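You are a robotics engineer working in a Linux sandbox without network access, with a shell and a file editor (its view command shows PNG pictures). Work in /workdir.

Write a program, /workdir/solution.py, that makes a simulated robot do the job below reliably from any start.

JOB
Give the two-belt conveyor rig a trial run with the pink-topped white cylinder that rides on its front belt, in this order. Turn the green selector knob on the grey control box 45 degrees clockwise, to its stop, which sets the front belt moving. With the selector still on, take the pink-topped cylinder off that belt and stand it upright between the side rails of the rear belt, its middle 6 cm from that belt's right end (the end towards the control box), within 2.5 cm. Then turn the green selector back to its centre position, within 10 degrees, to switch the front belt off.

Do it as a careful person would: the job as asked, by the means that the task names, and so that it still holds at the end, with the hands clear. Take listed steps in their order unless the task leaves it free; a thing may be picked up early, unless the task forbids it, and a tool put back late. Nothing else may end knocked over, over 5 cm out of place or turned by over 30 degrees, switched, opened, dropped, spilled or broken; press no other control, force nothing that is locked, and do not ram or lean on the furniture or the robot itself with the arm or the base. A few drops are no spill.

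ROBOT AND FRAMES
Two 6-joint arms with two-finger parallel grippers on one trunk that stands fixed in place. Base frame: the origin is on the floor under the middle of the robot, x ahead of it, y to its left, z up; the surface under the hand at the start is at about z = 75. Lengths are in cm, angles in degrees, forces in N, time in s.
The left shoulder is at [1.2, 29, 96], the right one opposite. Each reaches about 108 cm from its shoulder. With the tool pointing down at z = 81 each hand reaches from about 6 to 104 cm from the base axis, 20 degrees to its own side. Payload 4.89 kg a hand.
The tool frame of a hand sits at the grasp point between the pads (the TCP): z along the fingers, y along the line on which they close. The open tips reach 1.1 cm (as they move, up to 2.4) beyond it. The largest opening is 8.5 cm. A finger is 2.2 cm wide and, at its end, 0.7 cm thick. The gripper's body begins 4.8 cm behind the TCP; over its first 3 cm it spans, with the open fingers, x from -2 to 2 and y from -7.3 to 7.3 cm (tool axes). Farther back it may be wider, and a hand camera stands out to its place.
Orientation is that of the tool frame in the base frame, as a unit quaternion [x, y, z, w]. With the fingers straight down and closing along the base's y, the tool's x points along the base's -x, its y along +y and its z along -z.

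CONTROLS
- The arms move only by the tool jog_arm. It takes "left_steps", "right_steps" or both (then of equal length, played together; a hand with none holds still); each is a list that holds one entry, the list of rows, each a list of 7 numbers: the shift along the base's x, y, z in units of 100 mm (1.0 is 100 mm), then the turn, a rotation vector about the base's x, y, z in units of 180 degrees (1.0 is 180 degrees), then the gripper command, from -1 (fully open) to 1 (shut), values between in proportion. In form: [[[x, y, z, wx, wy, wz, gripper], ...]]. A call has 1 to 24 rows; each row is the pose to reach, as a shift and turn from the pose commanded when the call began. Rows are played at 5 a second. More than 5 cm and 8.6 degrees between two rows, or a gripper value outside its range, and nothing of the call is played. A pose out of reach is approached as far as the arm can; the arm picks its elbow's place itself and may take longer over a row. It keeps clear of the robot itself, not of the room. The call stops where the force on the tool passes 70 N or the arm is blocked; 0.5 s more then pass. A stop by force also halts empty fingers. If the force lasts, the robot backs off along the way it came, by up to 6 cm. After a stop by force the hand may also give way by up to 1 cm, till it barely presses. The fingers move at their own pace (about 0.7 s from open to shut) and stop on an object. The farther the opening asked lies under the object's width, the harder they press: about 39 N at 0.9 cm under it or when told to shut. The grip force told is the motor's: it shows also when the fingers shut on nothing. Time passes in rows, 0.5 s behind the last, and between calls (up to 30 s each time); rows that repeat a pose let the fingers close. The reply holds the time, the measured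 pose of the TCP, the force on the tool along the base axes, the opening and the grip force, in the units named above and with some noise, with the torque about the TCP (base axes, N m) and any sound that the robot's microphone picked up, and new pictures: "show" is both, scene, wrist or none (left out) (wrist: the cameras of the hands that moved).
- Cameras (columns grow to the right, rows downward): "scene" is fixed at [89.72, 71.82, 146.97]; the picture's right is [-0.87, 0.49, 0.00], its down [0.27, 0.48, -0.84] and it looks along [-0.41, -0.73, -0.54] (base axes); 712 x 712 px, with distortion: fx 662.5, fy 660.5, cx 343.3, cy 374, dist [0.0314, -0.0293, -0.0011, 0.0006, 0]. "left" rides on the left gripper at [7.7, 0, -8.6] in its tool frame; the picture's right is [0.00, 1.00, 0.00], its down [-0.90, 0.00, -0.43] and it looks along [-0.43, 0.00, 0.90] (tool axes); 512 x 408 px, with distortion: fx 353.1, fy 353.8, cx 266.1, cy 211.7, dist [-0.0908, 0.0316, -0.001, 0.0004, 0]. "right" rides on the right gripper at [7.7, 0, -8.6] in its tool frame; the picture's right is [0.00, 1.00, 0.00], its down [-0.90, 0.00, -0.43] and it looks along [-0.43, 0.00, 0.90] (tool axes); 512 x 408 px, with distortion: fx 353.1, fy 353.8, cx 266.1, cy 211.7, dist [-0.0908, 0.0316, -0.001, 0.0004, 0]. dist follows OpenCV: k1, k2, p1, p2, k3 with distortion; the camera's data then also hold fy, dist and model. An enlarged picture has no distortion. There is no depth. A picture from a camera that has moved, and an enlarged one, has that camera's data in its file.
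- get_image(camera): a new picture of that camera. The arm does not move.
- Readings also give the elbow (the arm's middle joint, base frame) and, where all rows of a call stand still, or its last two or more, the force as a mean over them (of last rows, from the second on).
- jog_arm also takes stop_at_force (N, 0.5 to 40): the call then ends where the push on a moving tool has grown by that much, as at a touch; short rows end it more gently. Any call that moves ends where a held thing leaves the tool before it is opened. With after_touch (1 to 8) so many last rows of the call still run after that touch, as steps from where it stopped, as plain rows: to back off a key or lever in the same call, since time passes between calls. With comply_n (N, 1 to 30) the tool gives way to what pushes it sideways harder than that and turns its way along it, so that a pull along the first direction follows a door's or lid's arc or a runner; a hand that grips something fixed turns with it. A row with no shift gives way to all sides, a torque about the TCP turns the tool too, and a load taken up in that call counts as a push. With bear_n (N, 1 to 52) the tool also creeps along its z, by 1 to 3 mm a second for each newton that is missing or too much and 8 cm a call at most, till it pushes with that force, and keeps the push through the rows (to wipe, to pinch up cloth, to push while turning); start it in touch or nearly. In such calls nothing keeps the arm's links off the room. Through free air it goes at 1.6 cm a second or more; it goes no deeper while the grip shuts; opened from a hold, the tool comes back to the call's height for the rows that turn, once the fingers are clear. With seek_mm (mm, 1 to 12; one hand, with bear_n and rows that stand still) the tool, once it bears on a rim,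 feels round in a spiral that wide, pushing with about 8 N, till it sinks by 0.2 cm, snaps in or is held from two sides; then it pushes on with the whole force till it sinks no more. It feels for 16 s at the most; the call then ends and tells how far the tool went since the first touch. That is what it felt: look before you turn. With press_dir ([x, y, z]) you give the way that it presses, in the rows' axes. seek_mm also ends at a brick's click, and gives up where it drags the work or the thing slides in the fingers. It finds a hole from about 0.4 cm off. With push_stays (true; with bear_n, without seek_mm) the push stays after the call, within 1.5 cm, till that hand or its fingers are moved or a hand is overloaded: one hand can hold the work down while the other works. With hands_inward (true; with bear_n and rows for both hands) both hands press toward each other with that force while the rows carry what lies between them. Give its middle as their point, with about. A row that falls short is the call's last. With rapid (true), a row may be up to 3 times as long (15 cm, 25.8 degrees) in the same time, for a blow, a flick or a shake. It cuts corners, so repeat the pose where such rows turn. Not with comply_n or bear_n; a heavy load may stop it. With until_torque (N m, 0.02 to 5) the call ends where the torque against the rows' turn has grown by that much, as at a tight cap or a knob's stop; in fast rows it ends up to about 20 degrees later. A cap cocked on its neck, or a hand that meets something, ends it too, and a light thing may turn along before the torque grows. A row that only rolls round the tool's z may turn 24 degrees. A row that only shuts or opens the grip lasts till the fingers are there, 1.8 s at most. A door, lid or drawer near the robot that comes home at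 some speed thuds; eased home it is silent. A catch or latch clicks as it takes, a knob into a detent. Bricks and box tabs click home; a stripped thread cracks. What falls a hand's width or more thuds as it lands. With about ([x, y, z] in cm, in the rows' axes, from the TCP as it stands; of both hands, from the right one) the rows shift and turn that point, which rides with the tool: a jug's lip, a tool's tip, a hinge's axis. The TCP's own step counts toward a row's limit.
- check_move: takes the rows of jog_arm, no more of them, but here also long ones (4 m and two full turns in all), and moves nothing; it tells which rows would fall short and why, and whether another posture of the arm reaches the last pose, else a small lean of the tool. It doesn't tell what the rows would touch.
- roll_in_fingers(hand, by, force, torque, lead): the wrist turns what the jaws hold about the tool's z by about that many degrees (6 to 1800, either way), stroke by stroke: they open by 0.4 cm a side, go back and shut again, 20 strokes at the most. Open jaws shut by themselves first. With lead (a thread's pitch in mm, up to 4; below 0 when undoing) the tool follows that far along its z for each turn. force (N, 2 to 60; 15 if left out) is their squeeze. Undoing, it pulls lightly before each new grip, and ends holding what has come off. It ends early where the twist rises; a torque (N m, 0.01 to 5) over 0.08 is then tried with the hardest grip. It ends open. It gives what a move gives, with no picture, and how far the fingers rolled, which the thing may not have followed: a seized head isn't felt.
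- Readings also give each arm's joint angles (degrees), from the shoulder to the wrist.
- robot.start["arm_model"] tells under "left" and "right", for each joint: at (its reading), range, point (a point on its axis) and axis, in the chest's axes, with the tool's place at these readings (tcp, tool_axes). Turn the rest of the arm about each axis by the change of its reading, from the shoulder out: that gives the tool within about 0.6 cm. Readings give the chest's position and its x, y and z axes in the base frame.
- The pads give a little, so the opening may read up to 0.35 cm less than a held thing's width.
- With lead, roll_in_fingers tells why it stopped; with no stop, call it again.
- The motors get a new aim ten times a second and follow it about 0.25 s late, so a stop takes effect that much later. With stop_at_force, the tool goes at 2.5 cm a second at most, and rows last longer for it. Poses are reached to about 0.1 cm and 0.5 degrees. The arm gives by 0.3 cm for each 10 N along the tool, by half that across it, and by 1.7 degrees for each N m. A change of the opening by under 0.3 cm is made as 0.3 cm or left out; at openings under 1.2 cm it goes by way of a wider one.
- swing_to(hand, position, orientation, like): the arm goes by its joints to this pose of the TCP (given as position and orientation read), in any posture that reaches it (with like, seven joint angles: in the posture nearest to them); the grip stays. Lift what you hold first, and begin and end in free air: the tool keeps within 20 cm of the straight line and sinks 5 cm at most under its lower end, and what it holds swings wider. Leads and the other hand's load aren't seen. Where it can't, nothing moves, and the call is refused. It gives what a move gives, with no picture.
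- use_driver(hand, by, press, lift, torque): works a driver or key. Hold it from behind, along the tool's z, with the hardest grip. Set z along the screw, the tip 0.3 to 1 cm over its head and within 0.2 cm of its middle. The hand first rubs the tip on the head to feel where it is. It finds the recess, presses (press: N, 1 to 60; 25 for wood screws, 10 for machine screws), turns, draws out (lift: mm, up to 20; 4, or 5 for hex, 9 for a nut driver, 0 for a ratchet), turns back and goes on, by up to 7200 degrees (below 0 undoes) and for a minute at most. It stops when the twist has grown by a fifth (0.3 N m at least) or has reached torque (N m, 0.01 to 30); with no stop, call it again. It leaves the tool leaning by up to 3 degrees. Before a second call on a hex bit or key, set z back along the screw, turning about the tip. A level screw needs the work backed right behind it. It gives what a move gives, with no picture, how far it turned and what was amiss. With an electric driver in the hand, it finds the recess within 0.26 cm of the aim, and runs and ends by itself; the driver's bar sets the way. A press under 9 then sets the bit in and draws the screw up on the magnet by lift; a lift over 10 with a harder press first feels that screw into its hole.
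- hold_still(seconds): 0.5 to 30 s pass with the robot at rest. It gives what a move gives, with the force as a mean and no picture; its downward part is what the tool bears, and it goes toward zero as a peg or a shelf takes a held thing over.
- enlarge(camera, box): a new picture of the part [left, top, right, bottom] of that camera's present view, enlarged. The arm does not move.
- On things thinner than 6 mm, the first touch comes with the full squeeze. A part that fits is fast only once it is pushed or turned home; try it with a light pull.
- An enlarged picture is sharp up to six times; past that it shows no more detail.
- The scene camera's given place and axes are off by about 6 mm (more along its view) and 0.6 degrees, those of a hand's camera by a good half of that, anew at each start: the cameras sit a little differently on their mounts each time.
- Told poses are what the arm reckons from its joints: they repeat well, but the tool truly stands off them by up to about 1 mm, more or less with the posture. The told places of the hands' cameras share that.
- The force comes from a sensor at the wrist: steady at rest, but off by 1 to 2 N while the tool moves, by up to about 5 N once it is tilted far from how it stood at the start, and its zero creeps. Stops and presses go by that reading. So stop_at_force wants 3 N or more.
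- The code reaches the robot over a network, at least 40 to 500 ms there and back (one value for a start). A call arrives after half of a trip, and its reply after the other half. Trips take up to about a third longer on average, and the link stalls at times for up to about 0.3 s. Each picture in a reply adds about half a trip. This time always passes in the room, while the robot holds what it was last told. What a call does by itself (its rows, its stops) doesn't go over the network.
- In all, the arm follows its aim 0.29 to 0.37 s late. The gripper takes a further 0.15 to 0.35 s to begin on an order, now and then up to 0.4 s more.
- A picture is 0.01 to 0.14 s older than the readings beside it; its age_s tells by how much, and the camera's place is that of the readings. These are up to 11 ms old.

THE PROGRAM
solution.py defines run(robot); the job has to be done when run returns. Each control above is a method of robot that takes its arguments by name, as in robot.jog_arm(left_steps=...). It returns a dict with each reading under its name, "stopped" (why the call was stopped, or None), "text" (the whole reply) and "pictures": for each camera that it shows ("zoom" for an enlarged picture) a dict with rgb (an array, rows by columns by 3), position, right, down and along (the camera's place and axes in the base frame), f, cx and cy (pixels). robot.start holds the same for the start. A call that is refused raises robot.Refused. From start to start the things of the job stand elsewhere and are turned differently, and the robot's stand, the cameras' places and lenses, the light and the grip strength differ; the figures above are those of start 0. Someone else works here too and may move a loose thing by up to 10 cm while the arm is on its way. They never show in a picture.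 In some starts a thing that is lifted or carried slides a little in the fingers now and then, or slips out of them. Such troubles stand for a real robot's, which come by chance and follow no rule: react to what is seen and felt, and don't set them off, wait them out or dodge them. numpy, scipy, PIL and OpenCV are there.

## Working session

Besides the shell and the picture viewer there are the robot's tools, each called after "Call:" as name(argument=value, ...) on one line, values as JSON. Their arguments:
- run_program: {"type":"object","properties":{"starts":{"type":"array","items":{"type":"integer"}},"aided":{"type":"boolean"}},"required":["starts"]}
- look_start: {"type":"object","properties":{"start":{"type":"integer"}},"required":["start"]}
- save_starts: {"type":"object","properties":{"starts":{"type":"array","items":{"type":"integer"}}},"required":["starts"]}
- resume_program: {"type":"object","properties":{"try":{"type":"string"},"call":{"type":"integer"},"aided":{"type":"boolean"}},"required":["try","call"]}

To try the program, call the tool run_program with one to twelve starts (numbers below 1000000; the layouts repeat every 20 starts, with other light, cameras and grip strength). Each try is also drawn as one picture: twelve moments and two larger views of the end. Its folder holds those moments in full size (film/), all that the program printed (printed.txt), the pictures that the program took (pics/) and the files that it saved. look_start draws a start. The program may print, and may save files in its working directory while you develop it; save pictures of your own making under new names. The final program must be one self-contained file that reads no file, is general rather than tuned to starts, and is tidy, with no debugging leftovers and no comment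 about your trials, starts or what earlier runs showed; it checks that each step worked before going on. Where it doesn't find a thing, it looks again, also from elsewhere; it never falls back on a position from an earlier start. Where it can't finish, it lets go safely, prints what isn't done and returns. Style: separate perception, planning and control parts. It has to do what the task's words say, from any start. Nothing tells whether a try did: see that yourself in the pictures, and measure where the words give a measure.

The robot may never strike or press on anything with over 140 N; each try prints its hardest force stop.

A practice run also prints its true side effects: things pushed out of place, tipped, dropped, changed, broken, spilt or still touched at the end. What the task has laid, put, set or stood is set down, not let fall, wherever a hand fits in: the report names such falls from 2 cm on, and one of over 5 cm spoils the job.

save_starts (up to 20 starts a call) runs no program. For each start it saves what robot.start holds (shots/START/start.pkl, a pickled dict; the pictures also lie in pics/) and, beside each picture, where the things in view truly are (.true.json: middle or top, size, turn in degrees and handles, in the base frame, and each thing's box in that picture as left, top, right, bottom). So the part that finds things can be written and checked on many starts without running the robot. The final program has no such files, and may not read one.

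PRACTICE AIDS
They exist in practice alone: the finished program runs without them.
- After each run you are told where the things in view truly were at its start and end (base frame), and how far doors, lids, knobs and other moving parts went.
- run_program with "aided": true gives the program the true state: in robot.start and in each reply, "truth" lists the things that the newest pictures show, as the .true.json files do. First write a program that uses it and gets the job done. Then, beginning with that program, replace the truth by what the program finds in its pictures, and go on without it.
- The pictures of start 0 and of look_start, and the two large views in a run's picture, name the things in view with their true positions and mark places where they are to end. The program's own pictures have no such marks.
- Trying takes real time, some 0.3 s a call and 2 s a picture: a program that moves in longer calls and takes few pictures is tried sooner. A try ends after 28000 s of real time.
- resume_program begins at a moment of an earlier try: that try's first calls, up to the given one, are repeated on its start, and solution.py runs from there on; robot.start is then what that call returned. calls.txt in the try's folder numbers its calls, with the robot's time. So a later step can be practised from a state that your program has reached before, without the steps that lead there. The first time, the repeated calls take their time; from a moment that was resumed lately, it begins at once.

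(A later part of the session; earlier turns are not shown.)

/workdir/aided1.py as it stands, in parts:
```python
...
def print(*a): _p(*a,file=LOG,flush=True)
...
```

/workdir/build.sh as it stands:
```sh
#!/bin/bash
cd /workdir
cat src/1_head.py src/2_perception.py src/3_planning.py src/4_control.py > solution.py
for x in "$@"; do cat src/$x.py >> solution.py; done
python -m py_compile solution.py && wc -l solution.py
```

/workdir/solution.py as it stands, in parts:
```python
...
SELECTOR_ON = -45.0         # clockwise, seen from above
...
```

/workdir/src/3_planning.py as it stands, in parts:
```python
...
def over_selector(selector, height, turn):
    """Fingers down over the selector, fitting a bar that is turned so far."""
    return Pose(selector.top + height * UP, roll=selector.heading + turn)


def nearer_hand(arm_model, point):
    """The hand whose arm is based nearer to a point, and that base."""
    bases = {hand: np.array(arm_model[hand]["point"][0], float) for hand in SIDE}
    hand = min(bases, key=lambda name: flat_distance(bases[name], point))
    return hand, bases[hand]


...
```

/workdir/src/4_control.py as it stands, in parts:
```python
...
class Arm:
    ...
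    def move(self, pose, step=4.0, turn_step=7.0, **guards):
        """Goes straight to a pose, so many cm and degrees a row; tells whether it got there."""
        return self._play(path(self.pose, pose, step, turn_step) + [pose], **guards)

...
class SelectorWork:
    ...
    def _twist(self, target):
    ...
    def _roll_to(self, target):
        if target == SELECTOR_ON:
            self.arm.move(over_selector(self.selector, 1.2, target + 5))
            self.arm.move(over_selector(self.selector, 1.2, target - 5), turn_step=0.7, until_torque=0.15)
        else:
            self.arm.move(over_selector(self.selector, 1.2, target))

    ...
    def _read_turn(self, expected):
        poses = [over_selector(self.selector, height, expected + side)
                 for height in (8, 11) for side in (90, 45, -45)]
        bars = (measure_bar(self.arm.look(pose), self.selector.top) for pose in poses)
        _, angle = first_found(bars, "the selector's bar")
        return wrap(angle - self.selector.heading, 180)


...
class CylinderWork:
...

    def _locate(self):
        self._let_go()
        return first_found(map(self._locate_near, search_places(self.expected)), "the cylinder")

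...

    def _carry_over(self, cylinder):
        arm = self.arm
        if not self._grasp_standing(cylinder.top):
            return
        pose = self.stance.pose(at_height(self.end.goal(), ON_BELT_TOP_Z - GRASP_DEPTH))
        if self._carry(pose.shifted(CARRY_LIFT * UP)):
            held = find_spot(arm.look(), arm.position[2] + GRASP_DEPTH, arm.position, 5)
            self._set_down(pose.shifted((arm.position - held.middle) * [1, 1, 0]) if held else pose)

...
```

```bash
cd /workdir && cut -c1-240 runs/014_start79/log.txt | grep -v get_image; sed -n 1,45p runs/014_start144/log.txt | cut -c1-200 | grep -v get_image
```

```text
1 2.4 l [44.94, 40.01, 116.03] j6 -17.2 F [0.5, -0.5, -0.5] 0.0 w 8.51 0.1   ('TRUTH', [75.0, 43.9, 86.4], 0, '')
2 4.7 r [45.01, -27.99, 115.97] j6 0.9 F [0.4, 0.2, -0.2] 0.02 w 8.51 0.1   ('TRUTH', [75.0, 43.9, 86.4], 0, '')
     spot_selector {'top': [63.64, -22.39, 81.3], 'heading': -1.3}
4 7.6 r [63.59, -22.37, 96.28] j6 7.5 F [0.1, -0.4, 0.3] 0.02 w 8.51 0.1   ('TRUTH', [75.0, 43.9, 86.4], 0, '')
     spot_selector {'top': [63.99, -22.44, 81.3], 'heading': -0.6}
6 11.7 r [64.01, -22.45, 89.34] j6 96.7 F [0.4, 0.1, 0.2] 0.04 w 8.51 0.1   ('TRUTH', [75.0, 43.9, 86.4], 0, '')
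     measure_bar [[64.43, -21.68, 81.3], 1.51]
8 17.4 r [64.0, -22.42, 89.34] j6 -55.9 F [0.3, 0.4, -0.2] 0.01 w 8.51 0.0   ('TRUTH', [75.0, 43.9, 86.4], 0, '')
9 19.3 r [63.99, -22.5, 89.25] j6 -83.4 F [-0.1, 0.3, 0.5] 0.03 w 8.51 0.0   ('TRUTH', [75.0, 43.9, 86.4], 0, '')
     measure_bar [[64.84, -22.84, 81.3], 0.0]
11 23.3 r [64.63, -22.25, 89.25] j6 6.4 F [-0.3, 0.0, -0.2] 0.0 w 8.51 0.1   ('TRUTH', [75.0, 43.9, 86.4], 0, '')
12 25.3 r [64.65, -22.25, 87.31] j6 5.9 F [-0.2, -0.2, 0.6] 0.02 w 3.44 0.0   ('TRUTH', [75.0, 43.9, 86.4], 0, '')
13 28.3 r [64.62, -22.22, 82.54] j6 5.9 F [0.1, 0.3, 0.5] 0.02 w 3.44 0.0   ('TRUTH', [75.0, 43.9, 86.4], 0, '')
14 30.5 r [64.63, -22.22, 82.47] j6 6.3 F [0.7, 1.1, 0.6] 0.02 w 1.01 11.9   ('TRUTH', [75.0, 43.9, 86.4], 0, '')
15 32.9 r [64.64, -22.23, 82.47] j6 45.8 F [3.0, 3.2, 0.2] 0.03 w 1.01 11.1   ('TRUTH', [75.0, 36.0, 86.4], 0, '')
16 35.6 r [64.64, -22.24, 82.47] j6 51.0 F [0.2, 0.8, 0.5] 0.03 w 1.01 11.3 stopped in row 10 (right hand): the torque grew by the amount asked; the commanded pose is ['heard: click'] ('TRUTH', [75.0, 14.2, 86.4], 0, '')
17 37.7 r [64.63, -22.25, 82.47] j6 51.2 F [0.1, 0.1, 0.4] 0.01 w 3.4 0.0   ('TRUTH', [75.0, 1.6, 86.4], 0, '')
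18 39.4 r [64.63, -22.25, 88.33] j6 50.7 F [0.1, 0.4, 0.0] 0.01 w 3.4 0.2   ('TRUTH', [75.0, 1.6, 86.4], 0, '')
19 43.0 r [64.59, -22.24, 89.25] j6 -39.0 F [0.1, 0.2, -0.3] 0.01 w 8.51 0.1   ('TRUTH', [75.0, 1.6, 86.4], 0, '')
     measure_bar [[64.43, -22.83, 81.3], -44.99]
21 45.9 r [64.66, -22.28, 109.98] j6 6.1 F [-0.3, -0.2, 0.2] 0.01 w 8.51 0.0   ('TRUTH', [75.0, 1.6, 86.4], 0, '')
22 48.4 r [72.67, 1.8, 114.03] j6 23.7 F [-0.2, -0.1, 0.3] 0.01 w 8.51 0.1   ('TRUTH', [75.0, 1.6, 86.4], 0, '')
     spot_rear_end {'middle': [98.84, -3.21, 82.9], 'heading': 0.0}
     find_spot {'middle': [74.58, 1.44, 90.1], 'radius': 1.38, 'whole': 1.0}
24 hold_still ('TRUTH', [75.0, 1.6, 86.4], 0, '')
     find_spot {'middle': [74.58, 1.48, 90.1], 'radius': 1.39, 'whole': 1.0}
26 54.4 r [44.96, -40.05, 116.0] j6 -17.1 F [-0.2, 0.4, 0.0] 0.0 w 8.51 0.0   ('TRUTH', [75.0, 1.6, 86.4], 0, '')
27 59.8 l [55.9, 20.65, 112.31] j6 93.6 F [-0.1, -0.7, 1.1] 0.07 w 8.51 0.1   ('TRUTH', [75.0, 1.6, 86.4], 0, '')
28 63.7 l [62.82, 8.45, 110.03] j6 158.6 F [-0.5, -0.5, 0.7] 0.1 w 8.51 0.0   ('TRUTH', [75.0, 1.6, 86.4], 0, '')
29 check_move left hand would fall short: row 2 (row 2: joint 3 at its end (1 is at the shoulder); short by 0.9 cm
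30 check_move every row is in reach
31 67.2 l [98.82, 2.8, 95.89] j6 165.3 F [-1.0, -1.5, 1.6] 0.22 w 8.51 0.1   ('TRUTH', [75.0, 1.6, 86.4], 0, '')
     measure_rear_end {'middle': [99.94, -3.13, 82.9], 'heading': -0.27}
33 69.0 l [98.86, 2.81, 97.1] j6 165.4 F [-0.6, -1.4, 0.6] 0.18 w 8.51 0.0   ('TRUTH', [75.0, 1.6, 86.4], 0, '')
34 71.9 l [67.24, -1.2, 105.0] j6 161.4 F [-0.4, -1.0, 1.0] 0.15 w 8.51 0.1   ('TRUTH', [75.0, 1.6, 86.4], 0, '')
36 74.1 l [73.31, 9.23, 105.02] j6 161.8 F [-1.0, -1.6, 1.2] 0.22 w 8.51 0.0   ('TRUTH', [75.0, 1.6, 86.4], 0, '')
     find_spot {'middle': [75.36, 1.47, 90.1], 'radius': 1.47, 'whole': 1.0}
     find_spot {'middle': [75.19, 1.18, 90.1], 'radius': 1.48, 'whole': 1.0}
     find_standing {'top': [75.16, 1.38, 90.1], 'axis': [0.0, 0.0, 1.0]}
38 81.1 l [75.16, 1.35, 94.06] j6 162.8 F [-1.0, -1.0, 1.3] 0.19 w 8.51 0.2   ('TRUTH', [75.0, 1.6, 86.4], 0, '')
     find_spot {'middle': [75.01, 1.51, 90.1], 'radius': 1.53, 'whole': 1.0}
40 85.2 l [75.01, 1.51, 87.84] j6 162.7 F [-1.3, -1.3, 1.9] 0.23 w 8.51 0.0   ('TRUTH', [75.0, 1.6, 86.4], 0, '')
     find_spot {'middle': [74.94, 1.54, 90.1], 'radius': 1.6, 'whole': 1.0}
42 87.7 l [75.05, 1.52, 87.78] j6 162.7 F [-1.2, -1.2, 1.8] 0.22 w 3.89 23.6   ('TRUTH', [75.0, 1.6, 86.4], 0, '')
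43 89.4 l [75.01, 1.53, 92.29] j6 162.7 F [-1.0, -1.2, 0.6] 0.18 w 3.89 24.3   ('TRUTH', [74.9, 1.6, 90.9], 0, '')
44 93.1 l [99.96, 2.85, 92.31] j6 165.2 F [-1.3, -1.3, 1.2] 0.21 w 3.83 23.6   ('TRUTH', [99.8, 2.9, 90.9], 0, '')
     find_spot {'middle': [99.81, 2.88, 94.61], 'radius': 1.59, 'whole': 1.0}
46 94.7 l [100.11, 2.9, 92.28] j6 165.1 F [-1.1, -1.1, 1.4] 0.17 w 3.83 23.0   ('TRUTH', [100.0, 3.0, 90.9], 0, '')
47 97.8 l [100.15, 2.78, 87.75] j6 166.0 F [-1.0, -1.2, 2.5] 0.2 w 3.8 23.2 stopped in row 12 (left hand): the force on the tool changed by as much as was asked; the   ('TRUTH', [99.6, 3.1, 86.5], 3, [-0.03, 0.03, 1.0])
48 99.9 l [100.15, 2.78, 87.75] j6 165.3 F [-1.0, -1.2, 1.7] 0.21 w 6.8 0.1   ('TRUTH', [99.7, 3.0, 86.4], 0, '')
49 102.0 l [100.12, 2.77, 97.1] j6 165.3 F [-0.8, -1.4, 1.0] 0.2 w 6.8 0.1   ('TRUTH', [99.7, 3.0, 86.4], 0, '')
50 103.7 l [93.2, -0.7, 104.99] j6 165.5 F [-0.3, -0.8, 1.2] 0.13 w 8.51 0.1   ('TRUTH', [99.7, 3.0, 86.4], 0, '')
52 105.7 l [97.75, 10.41, 104.95] j6 164.7 F [-0.7, -1.8, 1.5] 0.24 w 8.51 0.0   ('TRUTH', [99.7, 3.0, 86.4], 0, '')
     find_spot {'middle': [100.12, 3.0, 90.1], 'radius': 1.48, 'whole': 1.0}
     find_spot {'middle': [99.98, 2.65, 90.1], 'radius': 1.47, 'whole': 1.0}
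     find_standing {'top': [99.93, 2.88, 90.1], 'axis': [0.0, 0.0, 1.0]}
     stands_at_goal True
54 109.1 l [68.48, 20.48, 110.06] j6 159.5 F [-0.2, -1.3, 1.5] 0.17 w 8.51 0.0   ('TRUTH', [99.7, 3.0, 86.4], 0, '')
55 114.4 l [68.46, 20.47, 110.03] j6 64.2 F [-0.3, -0.3, 0.8] 0.03 w 8.51 0.1   ('TRUTH', [99.7, 3.0, 86.4], 0, '')
56 118.1 l [68.49, 20.47, 110.05] j6 7.1 F [-0.2, -0.6, 0.3] 0.0 w 8.51 0.0   ('TRUTH', [99.7, 3.0, 86.4], 0, '')
57 121.0 l [44.93, 39.98, 116.02] j6 -16.8 F [-0.3, -0.4, -0.4] 0.0 w 8.51 0.0   ('TRUTH', [99.7, 3.0, 86.4], 0, '')
58 123.4 r [64.67, -22.24, 109.98] j6 6.2 F [0.2, 0.0, 0.0] 0.01 w 8.51 0.0   ('TRUTH', [99.7, 3.0, 86.4], 0, '')
     spot_selector {'top': [64.14, -22.38, 81.3], 'heading': -0.7}
60 126.4 r [64.6, -22.29, 110.0] j6 50.8 F [-0.1, 0.2, 0.3] 0.01 w 8.51 0.0   ('TRUTH', [99.7, 3.0, 86.4], 0, '')
61 128.7 r [64.59, -22.23, 87.26] j6 51.1 F [0.4, 0.2, 0.6] 0.02 w 3.44 0.0   ('TRUTH', [99.7, 3.0, 86.4], 0, '')
62 131.7 r [64.69, -22.29, 82.54] j6 51.3 F [0.1, 0.3, 0.3] 0.02 w 3.44 0.0   ('TRUTH', [99.7, 3.0, 86.4], 0, '')
63 133.8 r [64.59, -22.22, 82.55] j6 51.1 F [0.9, 1.4, 0.5] 0.05 w 1.01 11.9   ('TRUTH', [99.7, 3.0, 86.4], 0, '')
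64 136.2 r [64.6, -22.21, 82.55] j6 6.0 F [-2.0, 2.3, 3.3] 0.02 w 1.01 12.1  ['heard: click'] ('TRUTH', [99.7, 3.0, 86.4], 0, '')
65 138.7 r [64.66, -22.36, 82.35] j6 5.9 F [0.4, 0.6, 0.1] 0.03 w 3.4 0.0   ('TRUTH', [99.7, 3.0, 86.4], 0, '')
66 140.4 r [64.63, -22.2, 88.31] j6 6.5 F [0.4, 0.2, 0.0] 0.0 w 3.4 0.0   ('TRUTH', [99.7, 3.0, 86.4], 0, '')
67 144.2 r [64.7, -22.26, 89.35] j6 -83.8 F [0.3, 0.0, -0.1] 0.01 w 8.51 0.2   ('TRUTH', [99.7, 3.0, 86.4], 0, '')
     measure_bar [[64.86, -22.85, 81.3], 0.0]
69 148.2 r [64.57, -22.29, 109.96] j6 5.8 F [-0.1, 0.2, -0.4] 0.0 w 8.51 0.0   ('TRUTH', [99.7, 3.0, 86.4], 0, '')
1 2.1 l [45.0, 39.98, 116.01] j6 -17.1 F [-1.0, 0.2, -0.1] -0.02 w 8.53 0.0   ('TRUTH', [70.0, 38.9, 86.4], 0, '')
2 4.0 r [45.01, -27.99, 116.02] j6 0.7 F [0.3, -0.3, 0.4] 0.02 w 8.53 0.1   ('TRUTH', [70.0, 38.9, 86.4], 0, '')
     spot_selector {'top': [59.71, -27.24, 81.3], 'heading': -1.44}
4 7.3 r [59.75, -27.2, 96.26] j6 2.9 F [-0.3, -0.4, 0.0] 0.0 w 8.53 0.0   ('TRUTH', [70.0, 38.9, 86.4], 0, '')
     spot_selector {'top': [59.62, -27.38, 81.3], 'heading': -0.99}
6 11.8 r [59.59, -27.39, 89.33] j6 92.1 F [0.4, 0.0, 0.4] 0.01 w 8.53 0.1   ('TRUTH', [70.0, 38.9, 86.4], 0, '')
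     measure_bar [[59.59, -27.35, 81.3], 0.0]
8 17.0 r [59.59, -27.39, 89.32] j6 -59.9 F [0.0, -0.1, -0.1] 0.0 w 8.53 0.0   ('TRUTH', [70.0, 38.9, 86.4], 0, '')
9 18.7 r [59.62, -27.4, 89.33] j6 -87.8 F [0.1, -0.1, 0.1] -0.01 w 8.53 0.1   ('TRUTH', [70.0, 38.9, 86.4], 0, '')
     measure_bar [[59.65, -27.19, 81.3], 0.14]
11 22.2 r [59.63, -27.27, 89.22] j6 1.5 F [0.3, 0.0, -0.1] -0.01 w 8.53 0.0   ('TRUTH', [70.0, 38.9, 86.4], 0, '')
12 24.0 r [59.62, -27.24, 87.37] j6 1.3 F [0.2, -0.1, 0.2] 0.0 w 3.4 0.0   ('TRUTH', [70.0, 38.9, 86.4], 0, '')
13 26.8 r [59.6, -27.3, 82.46] j6 1.6 F [-0.1, -0.2, 0.4] -0.02 w 3.4 0.1   ('TRUTH', [70.0, 38.9, 86.4], 0, '')
14 28.7 r [59.68, -27.2, 82.56] j6 1.3 F [0.1, 2.3, 0.1] 0.01 w 1.0 15.4   ('TRUTH', [70.0, 38.9, 86.4], 0, '')
15 30.8 r [59.68, -27.2, 82.56] j6 41.6 F [3.0, 5.1, 1.6] -0.03 w 1.0 15.5   ('TRUTH', [70.0, 31.8, 86.4], 0, '')
16 33.2 r [59.67, -27.21, 82.56] j6 46.2 F [0.2, 0.1, 0.4] -0.01 w 1.0 15.8 stopped in row 10 (right hand): the torque grew by the amount asked; the commanded pose is ['heard: click'] ('TRUTH', [70.0,
17 35.1 r [59.68, -27.2, 82.56] j6 46.5 F [-0.2, -0.4, 0.3] 0.0 w 3.4 0.1   ('TRUTH', [69.9, -2.8, 86.4], 0, '')
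18 36.6 r [59.62, -27.19, 88.27] j6 46.0 F [0.1, -0.3, -0.3] -0.03 w 3.4 0.0   ('TRUTH', [69.9, -3.4, 86.4], 0, '')
19 40.1 r [59.69, -27.32, 89.3] j6 -43.6 F [-0.5, 0.0, -0.1] -0.02 w 8.53 0.1   ('TRUTH', [69.9, -3.4, 86.4], 0, '')
     measure_bar [[59.74, -27.24, 81.3], -44.48]
21 42.5 r [59.55, -27.25, 110.02] j6 1.2 F [-0.2, -0.2, -0.1] -0.02 w 8.53 0.1   ('TRUTH', [69.9, -3.4, 86.4], 0, '')
22 44.8 r [67.64, -3.19, 113.93] j6 21.9 F [-0.2, -0.7, 0.1] -0.03 w 8.53 0.0   ('TRUTH', [69.9, -3.4, 86.4], 0, '')
     spot_rear_end {'middle': [95.35, -8.0, 82.9], 'heading': 0.0}
     find_spot {'middle': [70.15, -3.51, 90.1], 'radius': 1.44, 'whole': 1.0}
24 hold_still ('TRUTH', [69.9, -3.4, 86.4], 0, '')
     find_spot {'middle': [70.09, -3.47, 90.1], 'radius': 1.43, 'whole': 1.0}
26 51.4 r [64.57, -6.28, 111.68] j6 106.0 F [0.8, -0.6, 1.7] 0.03 w 8.53 0.2   ('TRUTH', [69.9, -3.4, 86.4], 0, '')
27 55.0 r [62.58, -7.94, 109.96] j6 158.7 F [1.1, -0.4, 2.7] 0.05 w 8.53 0.1   ('TRUTH', [69.9, -3.4, 86.4], 0, '')
28 check_move every row is in reach
29 58.0 r [95.35, -2.05, 95.87] j6 164.3 F [0.4, -0.4, 2.5] 0.05 w 8.53 0.1   ('TRUTH', [69.9, -3.4, 86.4], 0, '')
     measure_rear_end {'middle': [94.73, -8.09, 82.9], 'heading': 0.47}
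31 59.2 r [95.22, -1.96, 97.14] j6 164.4 F [0.7, -0.4, 2.4] 0.04 w 8.53 0.1   ('TRUTH', [69.9, -3.4, 86.4], 0, '')
32 61.7 r [68.99, -11.2, 104.99] j6 159.8 F [0.9, -0.5, 2.5] 0.05 w 8.53 0.1   ('TRUTH', [69.9, -3.4, 86.4], 0, '')
34 63.3 r [62.69, -0.83, 105.02] j6 159.9 F [0.7, -0.6, 2.7] 0.06 w 8.53 0.1   ('TRUTH', [69.9, -3.4, 86.4], 0, '')
     find_spot {'middle': [69.75, -3.47, 90.1], 'radius': 1.46, 'whole': 1.0}
```

View /workdir/runs/014_start79/film.png

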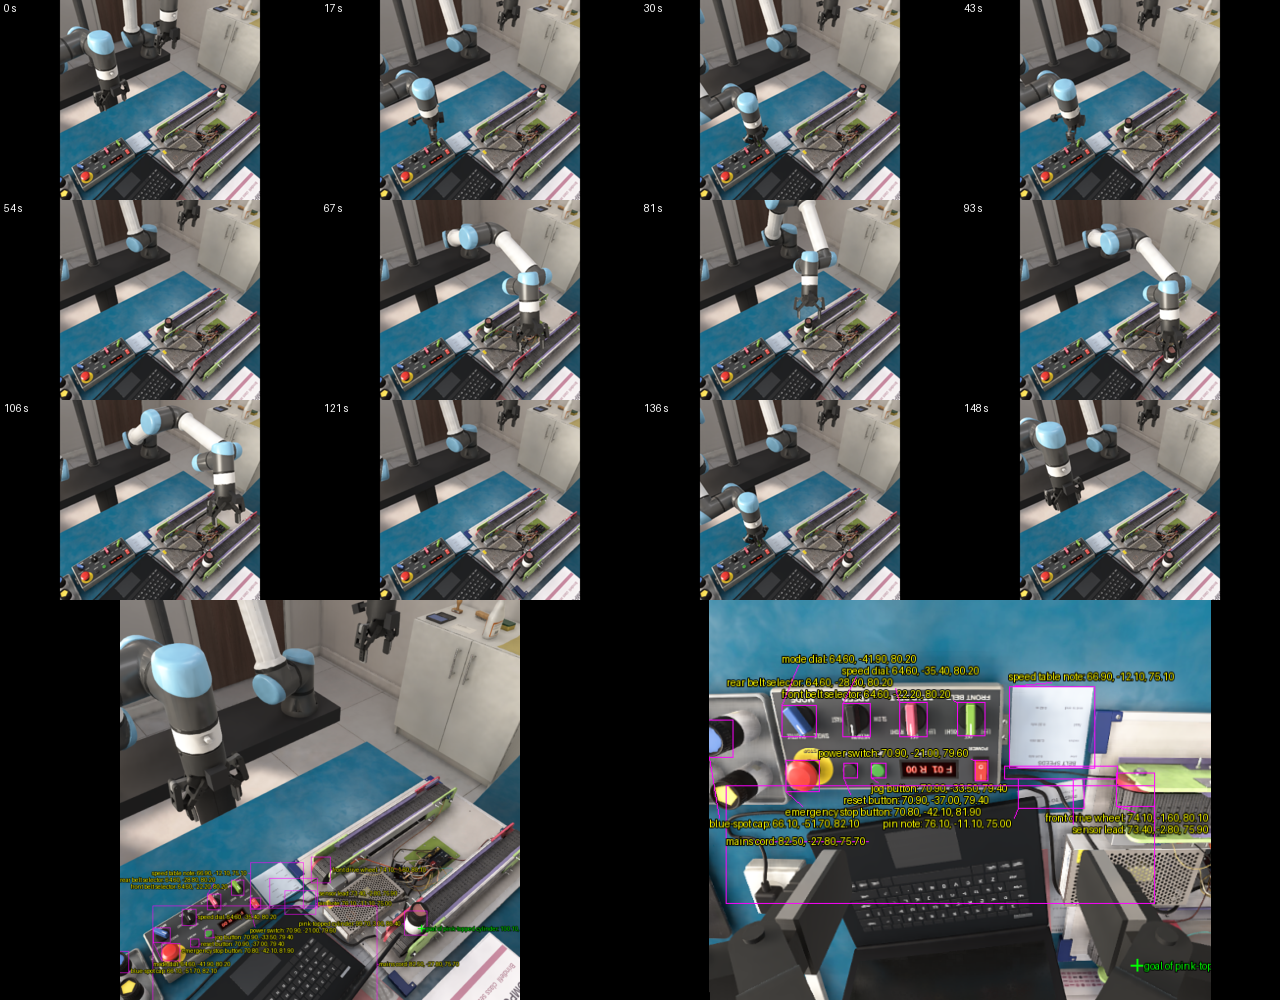

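Call:
resume_program(try="runs/014_start144", call=21, aided=true)

```text
start 144: the program ran to its end; ended at 169 s after 67 calls; force stops 0; side effects: none; picture: runs/015_start144/film.png
truly, at the start (base frame, cm): front belt selector middle [59.6, -27.2, 80.2], turned to 0.0 degrees (shut -45.0, open 45.0); pink-topped cylinder middle [70.0, 38.9, 86.4], turned -90.0 degrees; rear belt right end top [95.0, -1.8, 82.9], turned -90.0 degrees; power switch middle [65.9, -26.0, 79.6], turned to 11.0 degrees (shut -11.0, open 11.0); rear belt selector middle [59.6, -33.8, 80.2], turned to 0.0 degrees (shut -45.0, open 45.0); jog button middle [65.9, -38.5, 79.4], slid to -0.0 (shut 0.0, open 0.3); speed dial middle [59.6, -40.4, 80.2], turned to 90.0 degrees (shut 0.0, open 180.0); reset button middle [65.9, -42.0, 79.4], slid to -0.0 (shut 0.0, open 0.3); speed table note middle [61.9, -17.1, 75.1], its own corners [[56.6, -12.1, 75.0], [56.6, -22.1, 75.0], [67.1, -22.1, 75.0], [67.1, -12.1, 75.0]], 100% lying open; front drive wheel middle [69.1, -6.6, 80.1], turned to 0.0 degrees (shut 0.0, open 360.0); pink-spot cap middle [70.0, 38.9, 89.6], turned -90.0 degrees; emergency stop button middle [65.8, -47.1, 81.9], slid to 0.0 (shut 0.0, open 0.6); pin note middle [71.1, -16.1, 75.0], its own corners [[68.7, -12.0, 75.0], [70.6, -20.8, 75.0], [73.6, -20.1, 75.0], [71.7, -11.3, 75.0]], 100% lying open; mode dial middle [59.6, -46.9, 80.2], turned to 0.0 degrees (shut 0.0, open 60.0); mains cord middle [77.5, -32.8, 75.7]; control lead middle [77.9, -8.7, 78.8]
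truly, at the end (base frame, cm): front belt selector middle [59.6, -27.2, 80.2], turned to 0.5 degrees (shut -45.0, open 45.0); pink-topped cylinder middle [94.9, -1.9, 86.4], turned -98.0 degrees; rear belt right end top [95.0, -1.8, 82.9], turned -90.0 degrees; rear belt selector middle [59.6, -33.8, 80.2], turned to 0.0 degrees (shut -45.0, open 45.0); power switch middle [65.9, -26.0, 79.6], turned to 11.0 degrees (shut -11.0, open 11.0); speed dial middle [59.6, -40.4, 80.2], turned to 90.0 degrees (shut 0.0, open 180.0); jog button middle [65.9, -38.5, 79.4], slid to -0.0 (shut 0.0, open 0.3); reset button middle [65.9, -42.0, 79.4], slid to -0.0 (shut 0.0, open 0.3); emergency stop button middle [65.8, -47.1, 81.9], slid to 0.0 (shut 0.0, open 0.6); mode dial middle [59.6, -46.9, 80.2], turned to 0.0 degrees (shut 0.0, open 60.0); speed table note middle [61.9, -17.1, 75.1], its own corners [[56.6, -12.1, 75.0], [56.6, -22.1, 75.0], [67.1, -22.1, 75.0], [67.1, -12.1, 75.0]], 100% lying open; front drive wheel middle [69.1, -6.6, 80.1], turned to 925.2 degrees (shut 0.0, open 360.0); pin note middle [71.1, -16.1, 75.0], its own corners [[68.7, -12.0, 75.0], [70.6, -20.8, 75.0], [73.6, -20.1, 75.0], [71.7, -11.3, 75.0]], 100% lying open; mains cord middle [77.5, -32.8, 75.7]; sensor lead middle [68.4, -7.8, 75.9]; blue-spot cap middle [61.1, -56.7, 82.1], turned -90.0 degrees
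truly, parts that move: front belt selector turns from -45 (shut) to 45 (open) degrees: 0 at the start, 0 to 45 on the way, 0.5 at the end; power switch turns from -11 (shut) to 11 (open) degrees: 11 at the start, 11 to 11 on the way, 11 at the end; rear belt selector turns from -45 (shut) to 45 (open) degrees: 0 at the start, 0 to 0 on the way, 0 at the end; jog button slides from 0 (shut) to 3 (open) mm: -0 at the start, -0 to -0 on the way, -0 at the end; speed dial turns from 0 (shut) to 180 (open) degrees: 90 at the start, 90 to 90 on the way, 90 at the end; reset button slides from 0 (shut) to 3 (open) mm: -0 at the start, -0 to -0 on the way, -0 at the end; front drive wheel turns from 0 (shut) to 360 (open) degrees: 0 at the start, 0 to 925.2 on the way, 925.2 at the end; emergency stop button slides from 0 (shut) to 6 (open) mm: 0 at the start, 0 to 0 on the way, 0 at the end
Done: turning the green selector on.
Done: standing the cylinder on the rear belt.
Done: turning the green selector back to its centre.
```

```bash
cd /workdir && ./build.sh && (python -m pyflakes solution.py 2>&1 || true) && python - <<'E'
import ast,re,collections
s=open('solution.py').read(); t=ast.parse(s)
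names=[n.name for n in ast.walk(t) if isinstance(n,(ast.FunctionDef,ast.ClassDef))]+[x.id for n in t.body if isinstance(n,ast.Assign) for x in n.targets]+[a.asname or a.name for n in t.body if isinstance(n,(ast.Import,ast.ImportFrom)) for a in n.names]
print('used once:',[n for n in set(names) if len(re.findall(r'\b'+n+r'\b',s))<2])
print('longest line',max(map(len,s.split('\n'))))
print([l for l in s.split('\n') if re.search(r'open\(|truth|debug|TODO|imwrite|print\(',l)])
E
md5sum solution.py; sed -n '/^class SelectorWork/,/^def await_rest/p' solution.py
```

```text
996 solution.py
python3.13: No module named pyflakes
used once: []
longest line 115
['            print(f"Not done: {description} ({trouble}).")', '        print(f"Done: {description}.")', '        print("Not done: standing the cylinder on the rear belt (the selector has to be on for that).")']
a640a9810c1359f2fcf1ecbcccf4221e  solution.py
class SelectorWork:
    """Finds the green selector and turns it."""

    def __init__(self, arm):
        self.arm = arm
        self.selector = None
        self.turn = 0.0         # from its centre position, anticlockwise

    def find(self):
        self.selector = first_found(map(self._find_from, table_lookouts()), "the green selector")

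    def _find_from(self, lookout):
        arm = self.arm
        arm.rise(LOOK_Z)
        rough = spot_selector(arm.look(lookout))
        if rough is None:
            return None
        rough = spot_selector(arm.look(over_selector(rough, 15, 0))) or rough
        # Views from opposite sides cancel the error of the camera's mount.
        bars = [measure_bar(arm.look(over_selector(rough, 8, side)), rough.top) for side in (-90, 90)]
        if any(bar is None for bar in bars):
            return None
        skews = [wrap(angle - rough.heading, 180) for _, angle in bars]
        top = np.mean([middle for middle, _ in bars], 0)
        centred = min(np.abs(skews)) < 10
        self.turn = 0.0 if centred else np.mean(skews)
        return Selector(top, rough.heading + (np.median(skews + [0.0]) if centred else 0.0))

    def come_back(self):
        """Returns to the selector, and finds it anew if it is seen to stand elsewhere now."""
        self.arm.travel(over_selector(self.selector, CLEAR_Z - KNOB_TOP_Z, 0))
        seen = spot_selector(self.arm.look())
        if seen and flat_distance(seen.top, self.selector.top) > 2.0:
            self.find()

    def turn_to(self, target):
        """Turns the selector, sees that it is there, and takes the hand away."""
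        try:
            for _ in range(KNOB_ATTEMPTS):
                self._twist(target)
                self.turn = self._read_turn(target)
                if abs(self.turn - target) < 5:
                    self.turn = target
                    return
            raise Trouble(f"the selector stands at {-self.turn:.0f} degrees clockwise")
        finally:
            self._let_go()
            self.arm.travel(over_selector(self.selector, CLEAR_Z - KNOB_TOP_Z, 0))

    def _twist(self, target):
        arm = self.arm
        arm.travel(over_selector(self.selector, max(6, arm.position[2] - KNOB_TOP_Z), self.turn))
        arm.grip = ROUND_BAR
        arm.travel(over_selector(self.selector, 6, self.turn))
        if arm.feel_to(over_selector(self.selector, 1.2, self.turn)):
            arm.set_grip(ON_BAR)
            if abs(arm.width - KNOB_WIDTH) < 0.5:
                self._roll_to(target)
        self._let_go()

    def _roll_to(self, target):
        if target == SELECTOR_ON:
            self.arm.move(over_selector(self.selector, 1.2, target + 5))
            self.arm.move(over_selector(self.selector, 1.2, target - 5), turn_step=0.7, until_torque=0.15)
        else:
            self.arm.move(over_selector(self.selector, 1.2, target))

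    def _let_go(self):
        if self.arm.grip == ON_BAR:
            self.arm.set_grip(ROUND_BAR)
        self.arm.rise(KNOB_TOP_Z + 7)
        self.arm.grip = OPEN

    def _read_turn(self, expected):
        poses = [over_selector(self.selector, height, expected + side)
                 for height in (8, 11) for side in (90, 45, -45)]
        bars = (measure_bar(self.arm.look(pose), self.selector.top) for pose in poses)
        _, angle = first_found(bars, "the selector's bar")
        return wrap(angle - self.selector.heading, 180)


def await_rest(arm, spot):
```

```bash
cd /workdir && python - <<'E'
def sub(path, old, new, n=1):
    s=open(path).read(); assert s.count(old)==n,(path,old,s.count(old)); open(path,'w').write(s.replace(old,new))
C='src/4_control.py'
sub(C,"over_selector(self.selector, 1.2, self.turn)","on_bar(self.selector, self.turn)")
sub(C,'''    def _roll_to(self, target):
        if target == SELECTOR_ON:
            self.arm.move(over_selector(self.selector, 1.2, target + 5))
            self.arm.move(over_selector(self.selector, 1.2, target - 5), turn_step=0.7, until_torque=0.15)
        else:
            self.arm.move(over_selector(self.selector, 1.2, target))
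''','''    def _roll_to(self, target):
        """Rolls the held bar to its centre, or slowly up to its stop until that is felt."""
        if target == SELECTOR_ON:
            self.arm.move(on_bar(self.selector, target + 5))
            self.arm.move(on_bar(self.selector, target - 5), turn_step=0.7, until_torque=0.15)
        else:
            self.arm.move(on_bar(self.selector, target))
''')
sub(C,'''    def _twist(self, target):
        arm = self.arm
''','''    def _twist(self, target):
        """Takes the bar between the fingertips, rolls it if the grip is right, and lets go."""
        arm = self.arm
''')
sub(C,'''    def _read_turn(self, expected):
''','''    def _read_turn(self, expected):
        """How far the bar is seen to be turned."""
''')
sub(C,'''    def _locate(self):
''','''    def _locate(self):
        """The cylinder as it stands or lies now, looked for with the hand empty."""
''')
sub(C,'''    def _carry_over(self, cylinder):
''','''    def _carry_over(self, cylinder):
        """Takes the standing cylinder to its place, allowing for how it sits in the fingers."""
''')
sub('src/3_planning.py','''def nearer_hand(''','''def on_bar(selector, turn):
    """The grasp of the bar with the very fingertips, which keeps them off the panel."""
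    return over_selector(selector, 1.2, turn)


def nearer_hand(''')
E
./build.sh && md5sum solution.py && tail -5 solution.py
```

```text
1006 solution.py
95a3749cd7fd6269ef308061de8625c1  solution.py
        trial.attempt(trial.move_cylinder, "standing the cylinder on the rear belt")
    else:
        print("Not done: standing the cylinder on the rear belt (the selector has to be on for that).")
    if trial.knob.selector is not None:
        trial.attempt(trial.switch_off, "turning the green selector back to its centre")
```

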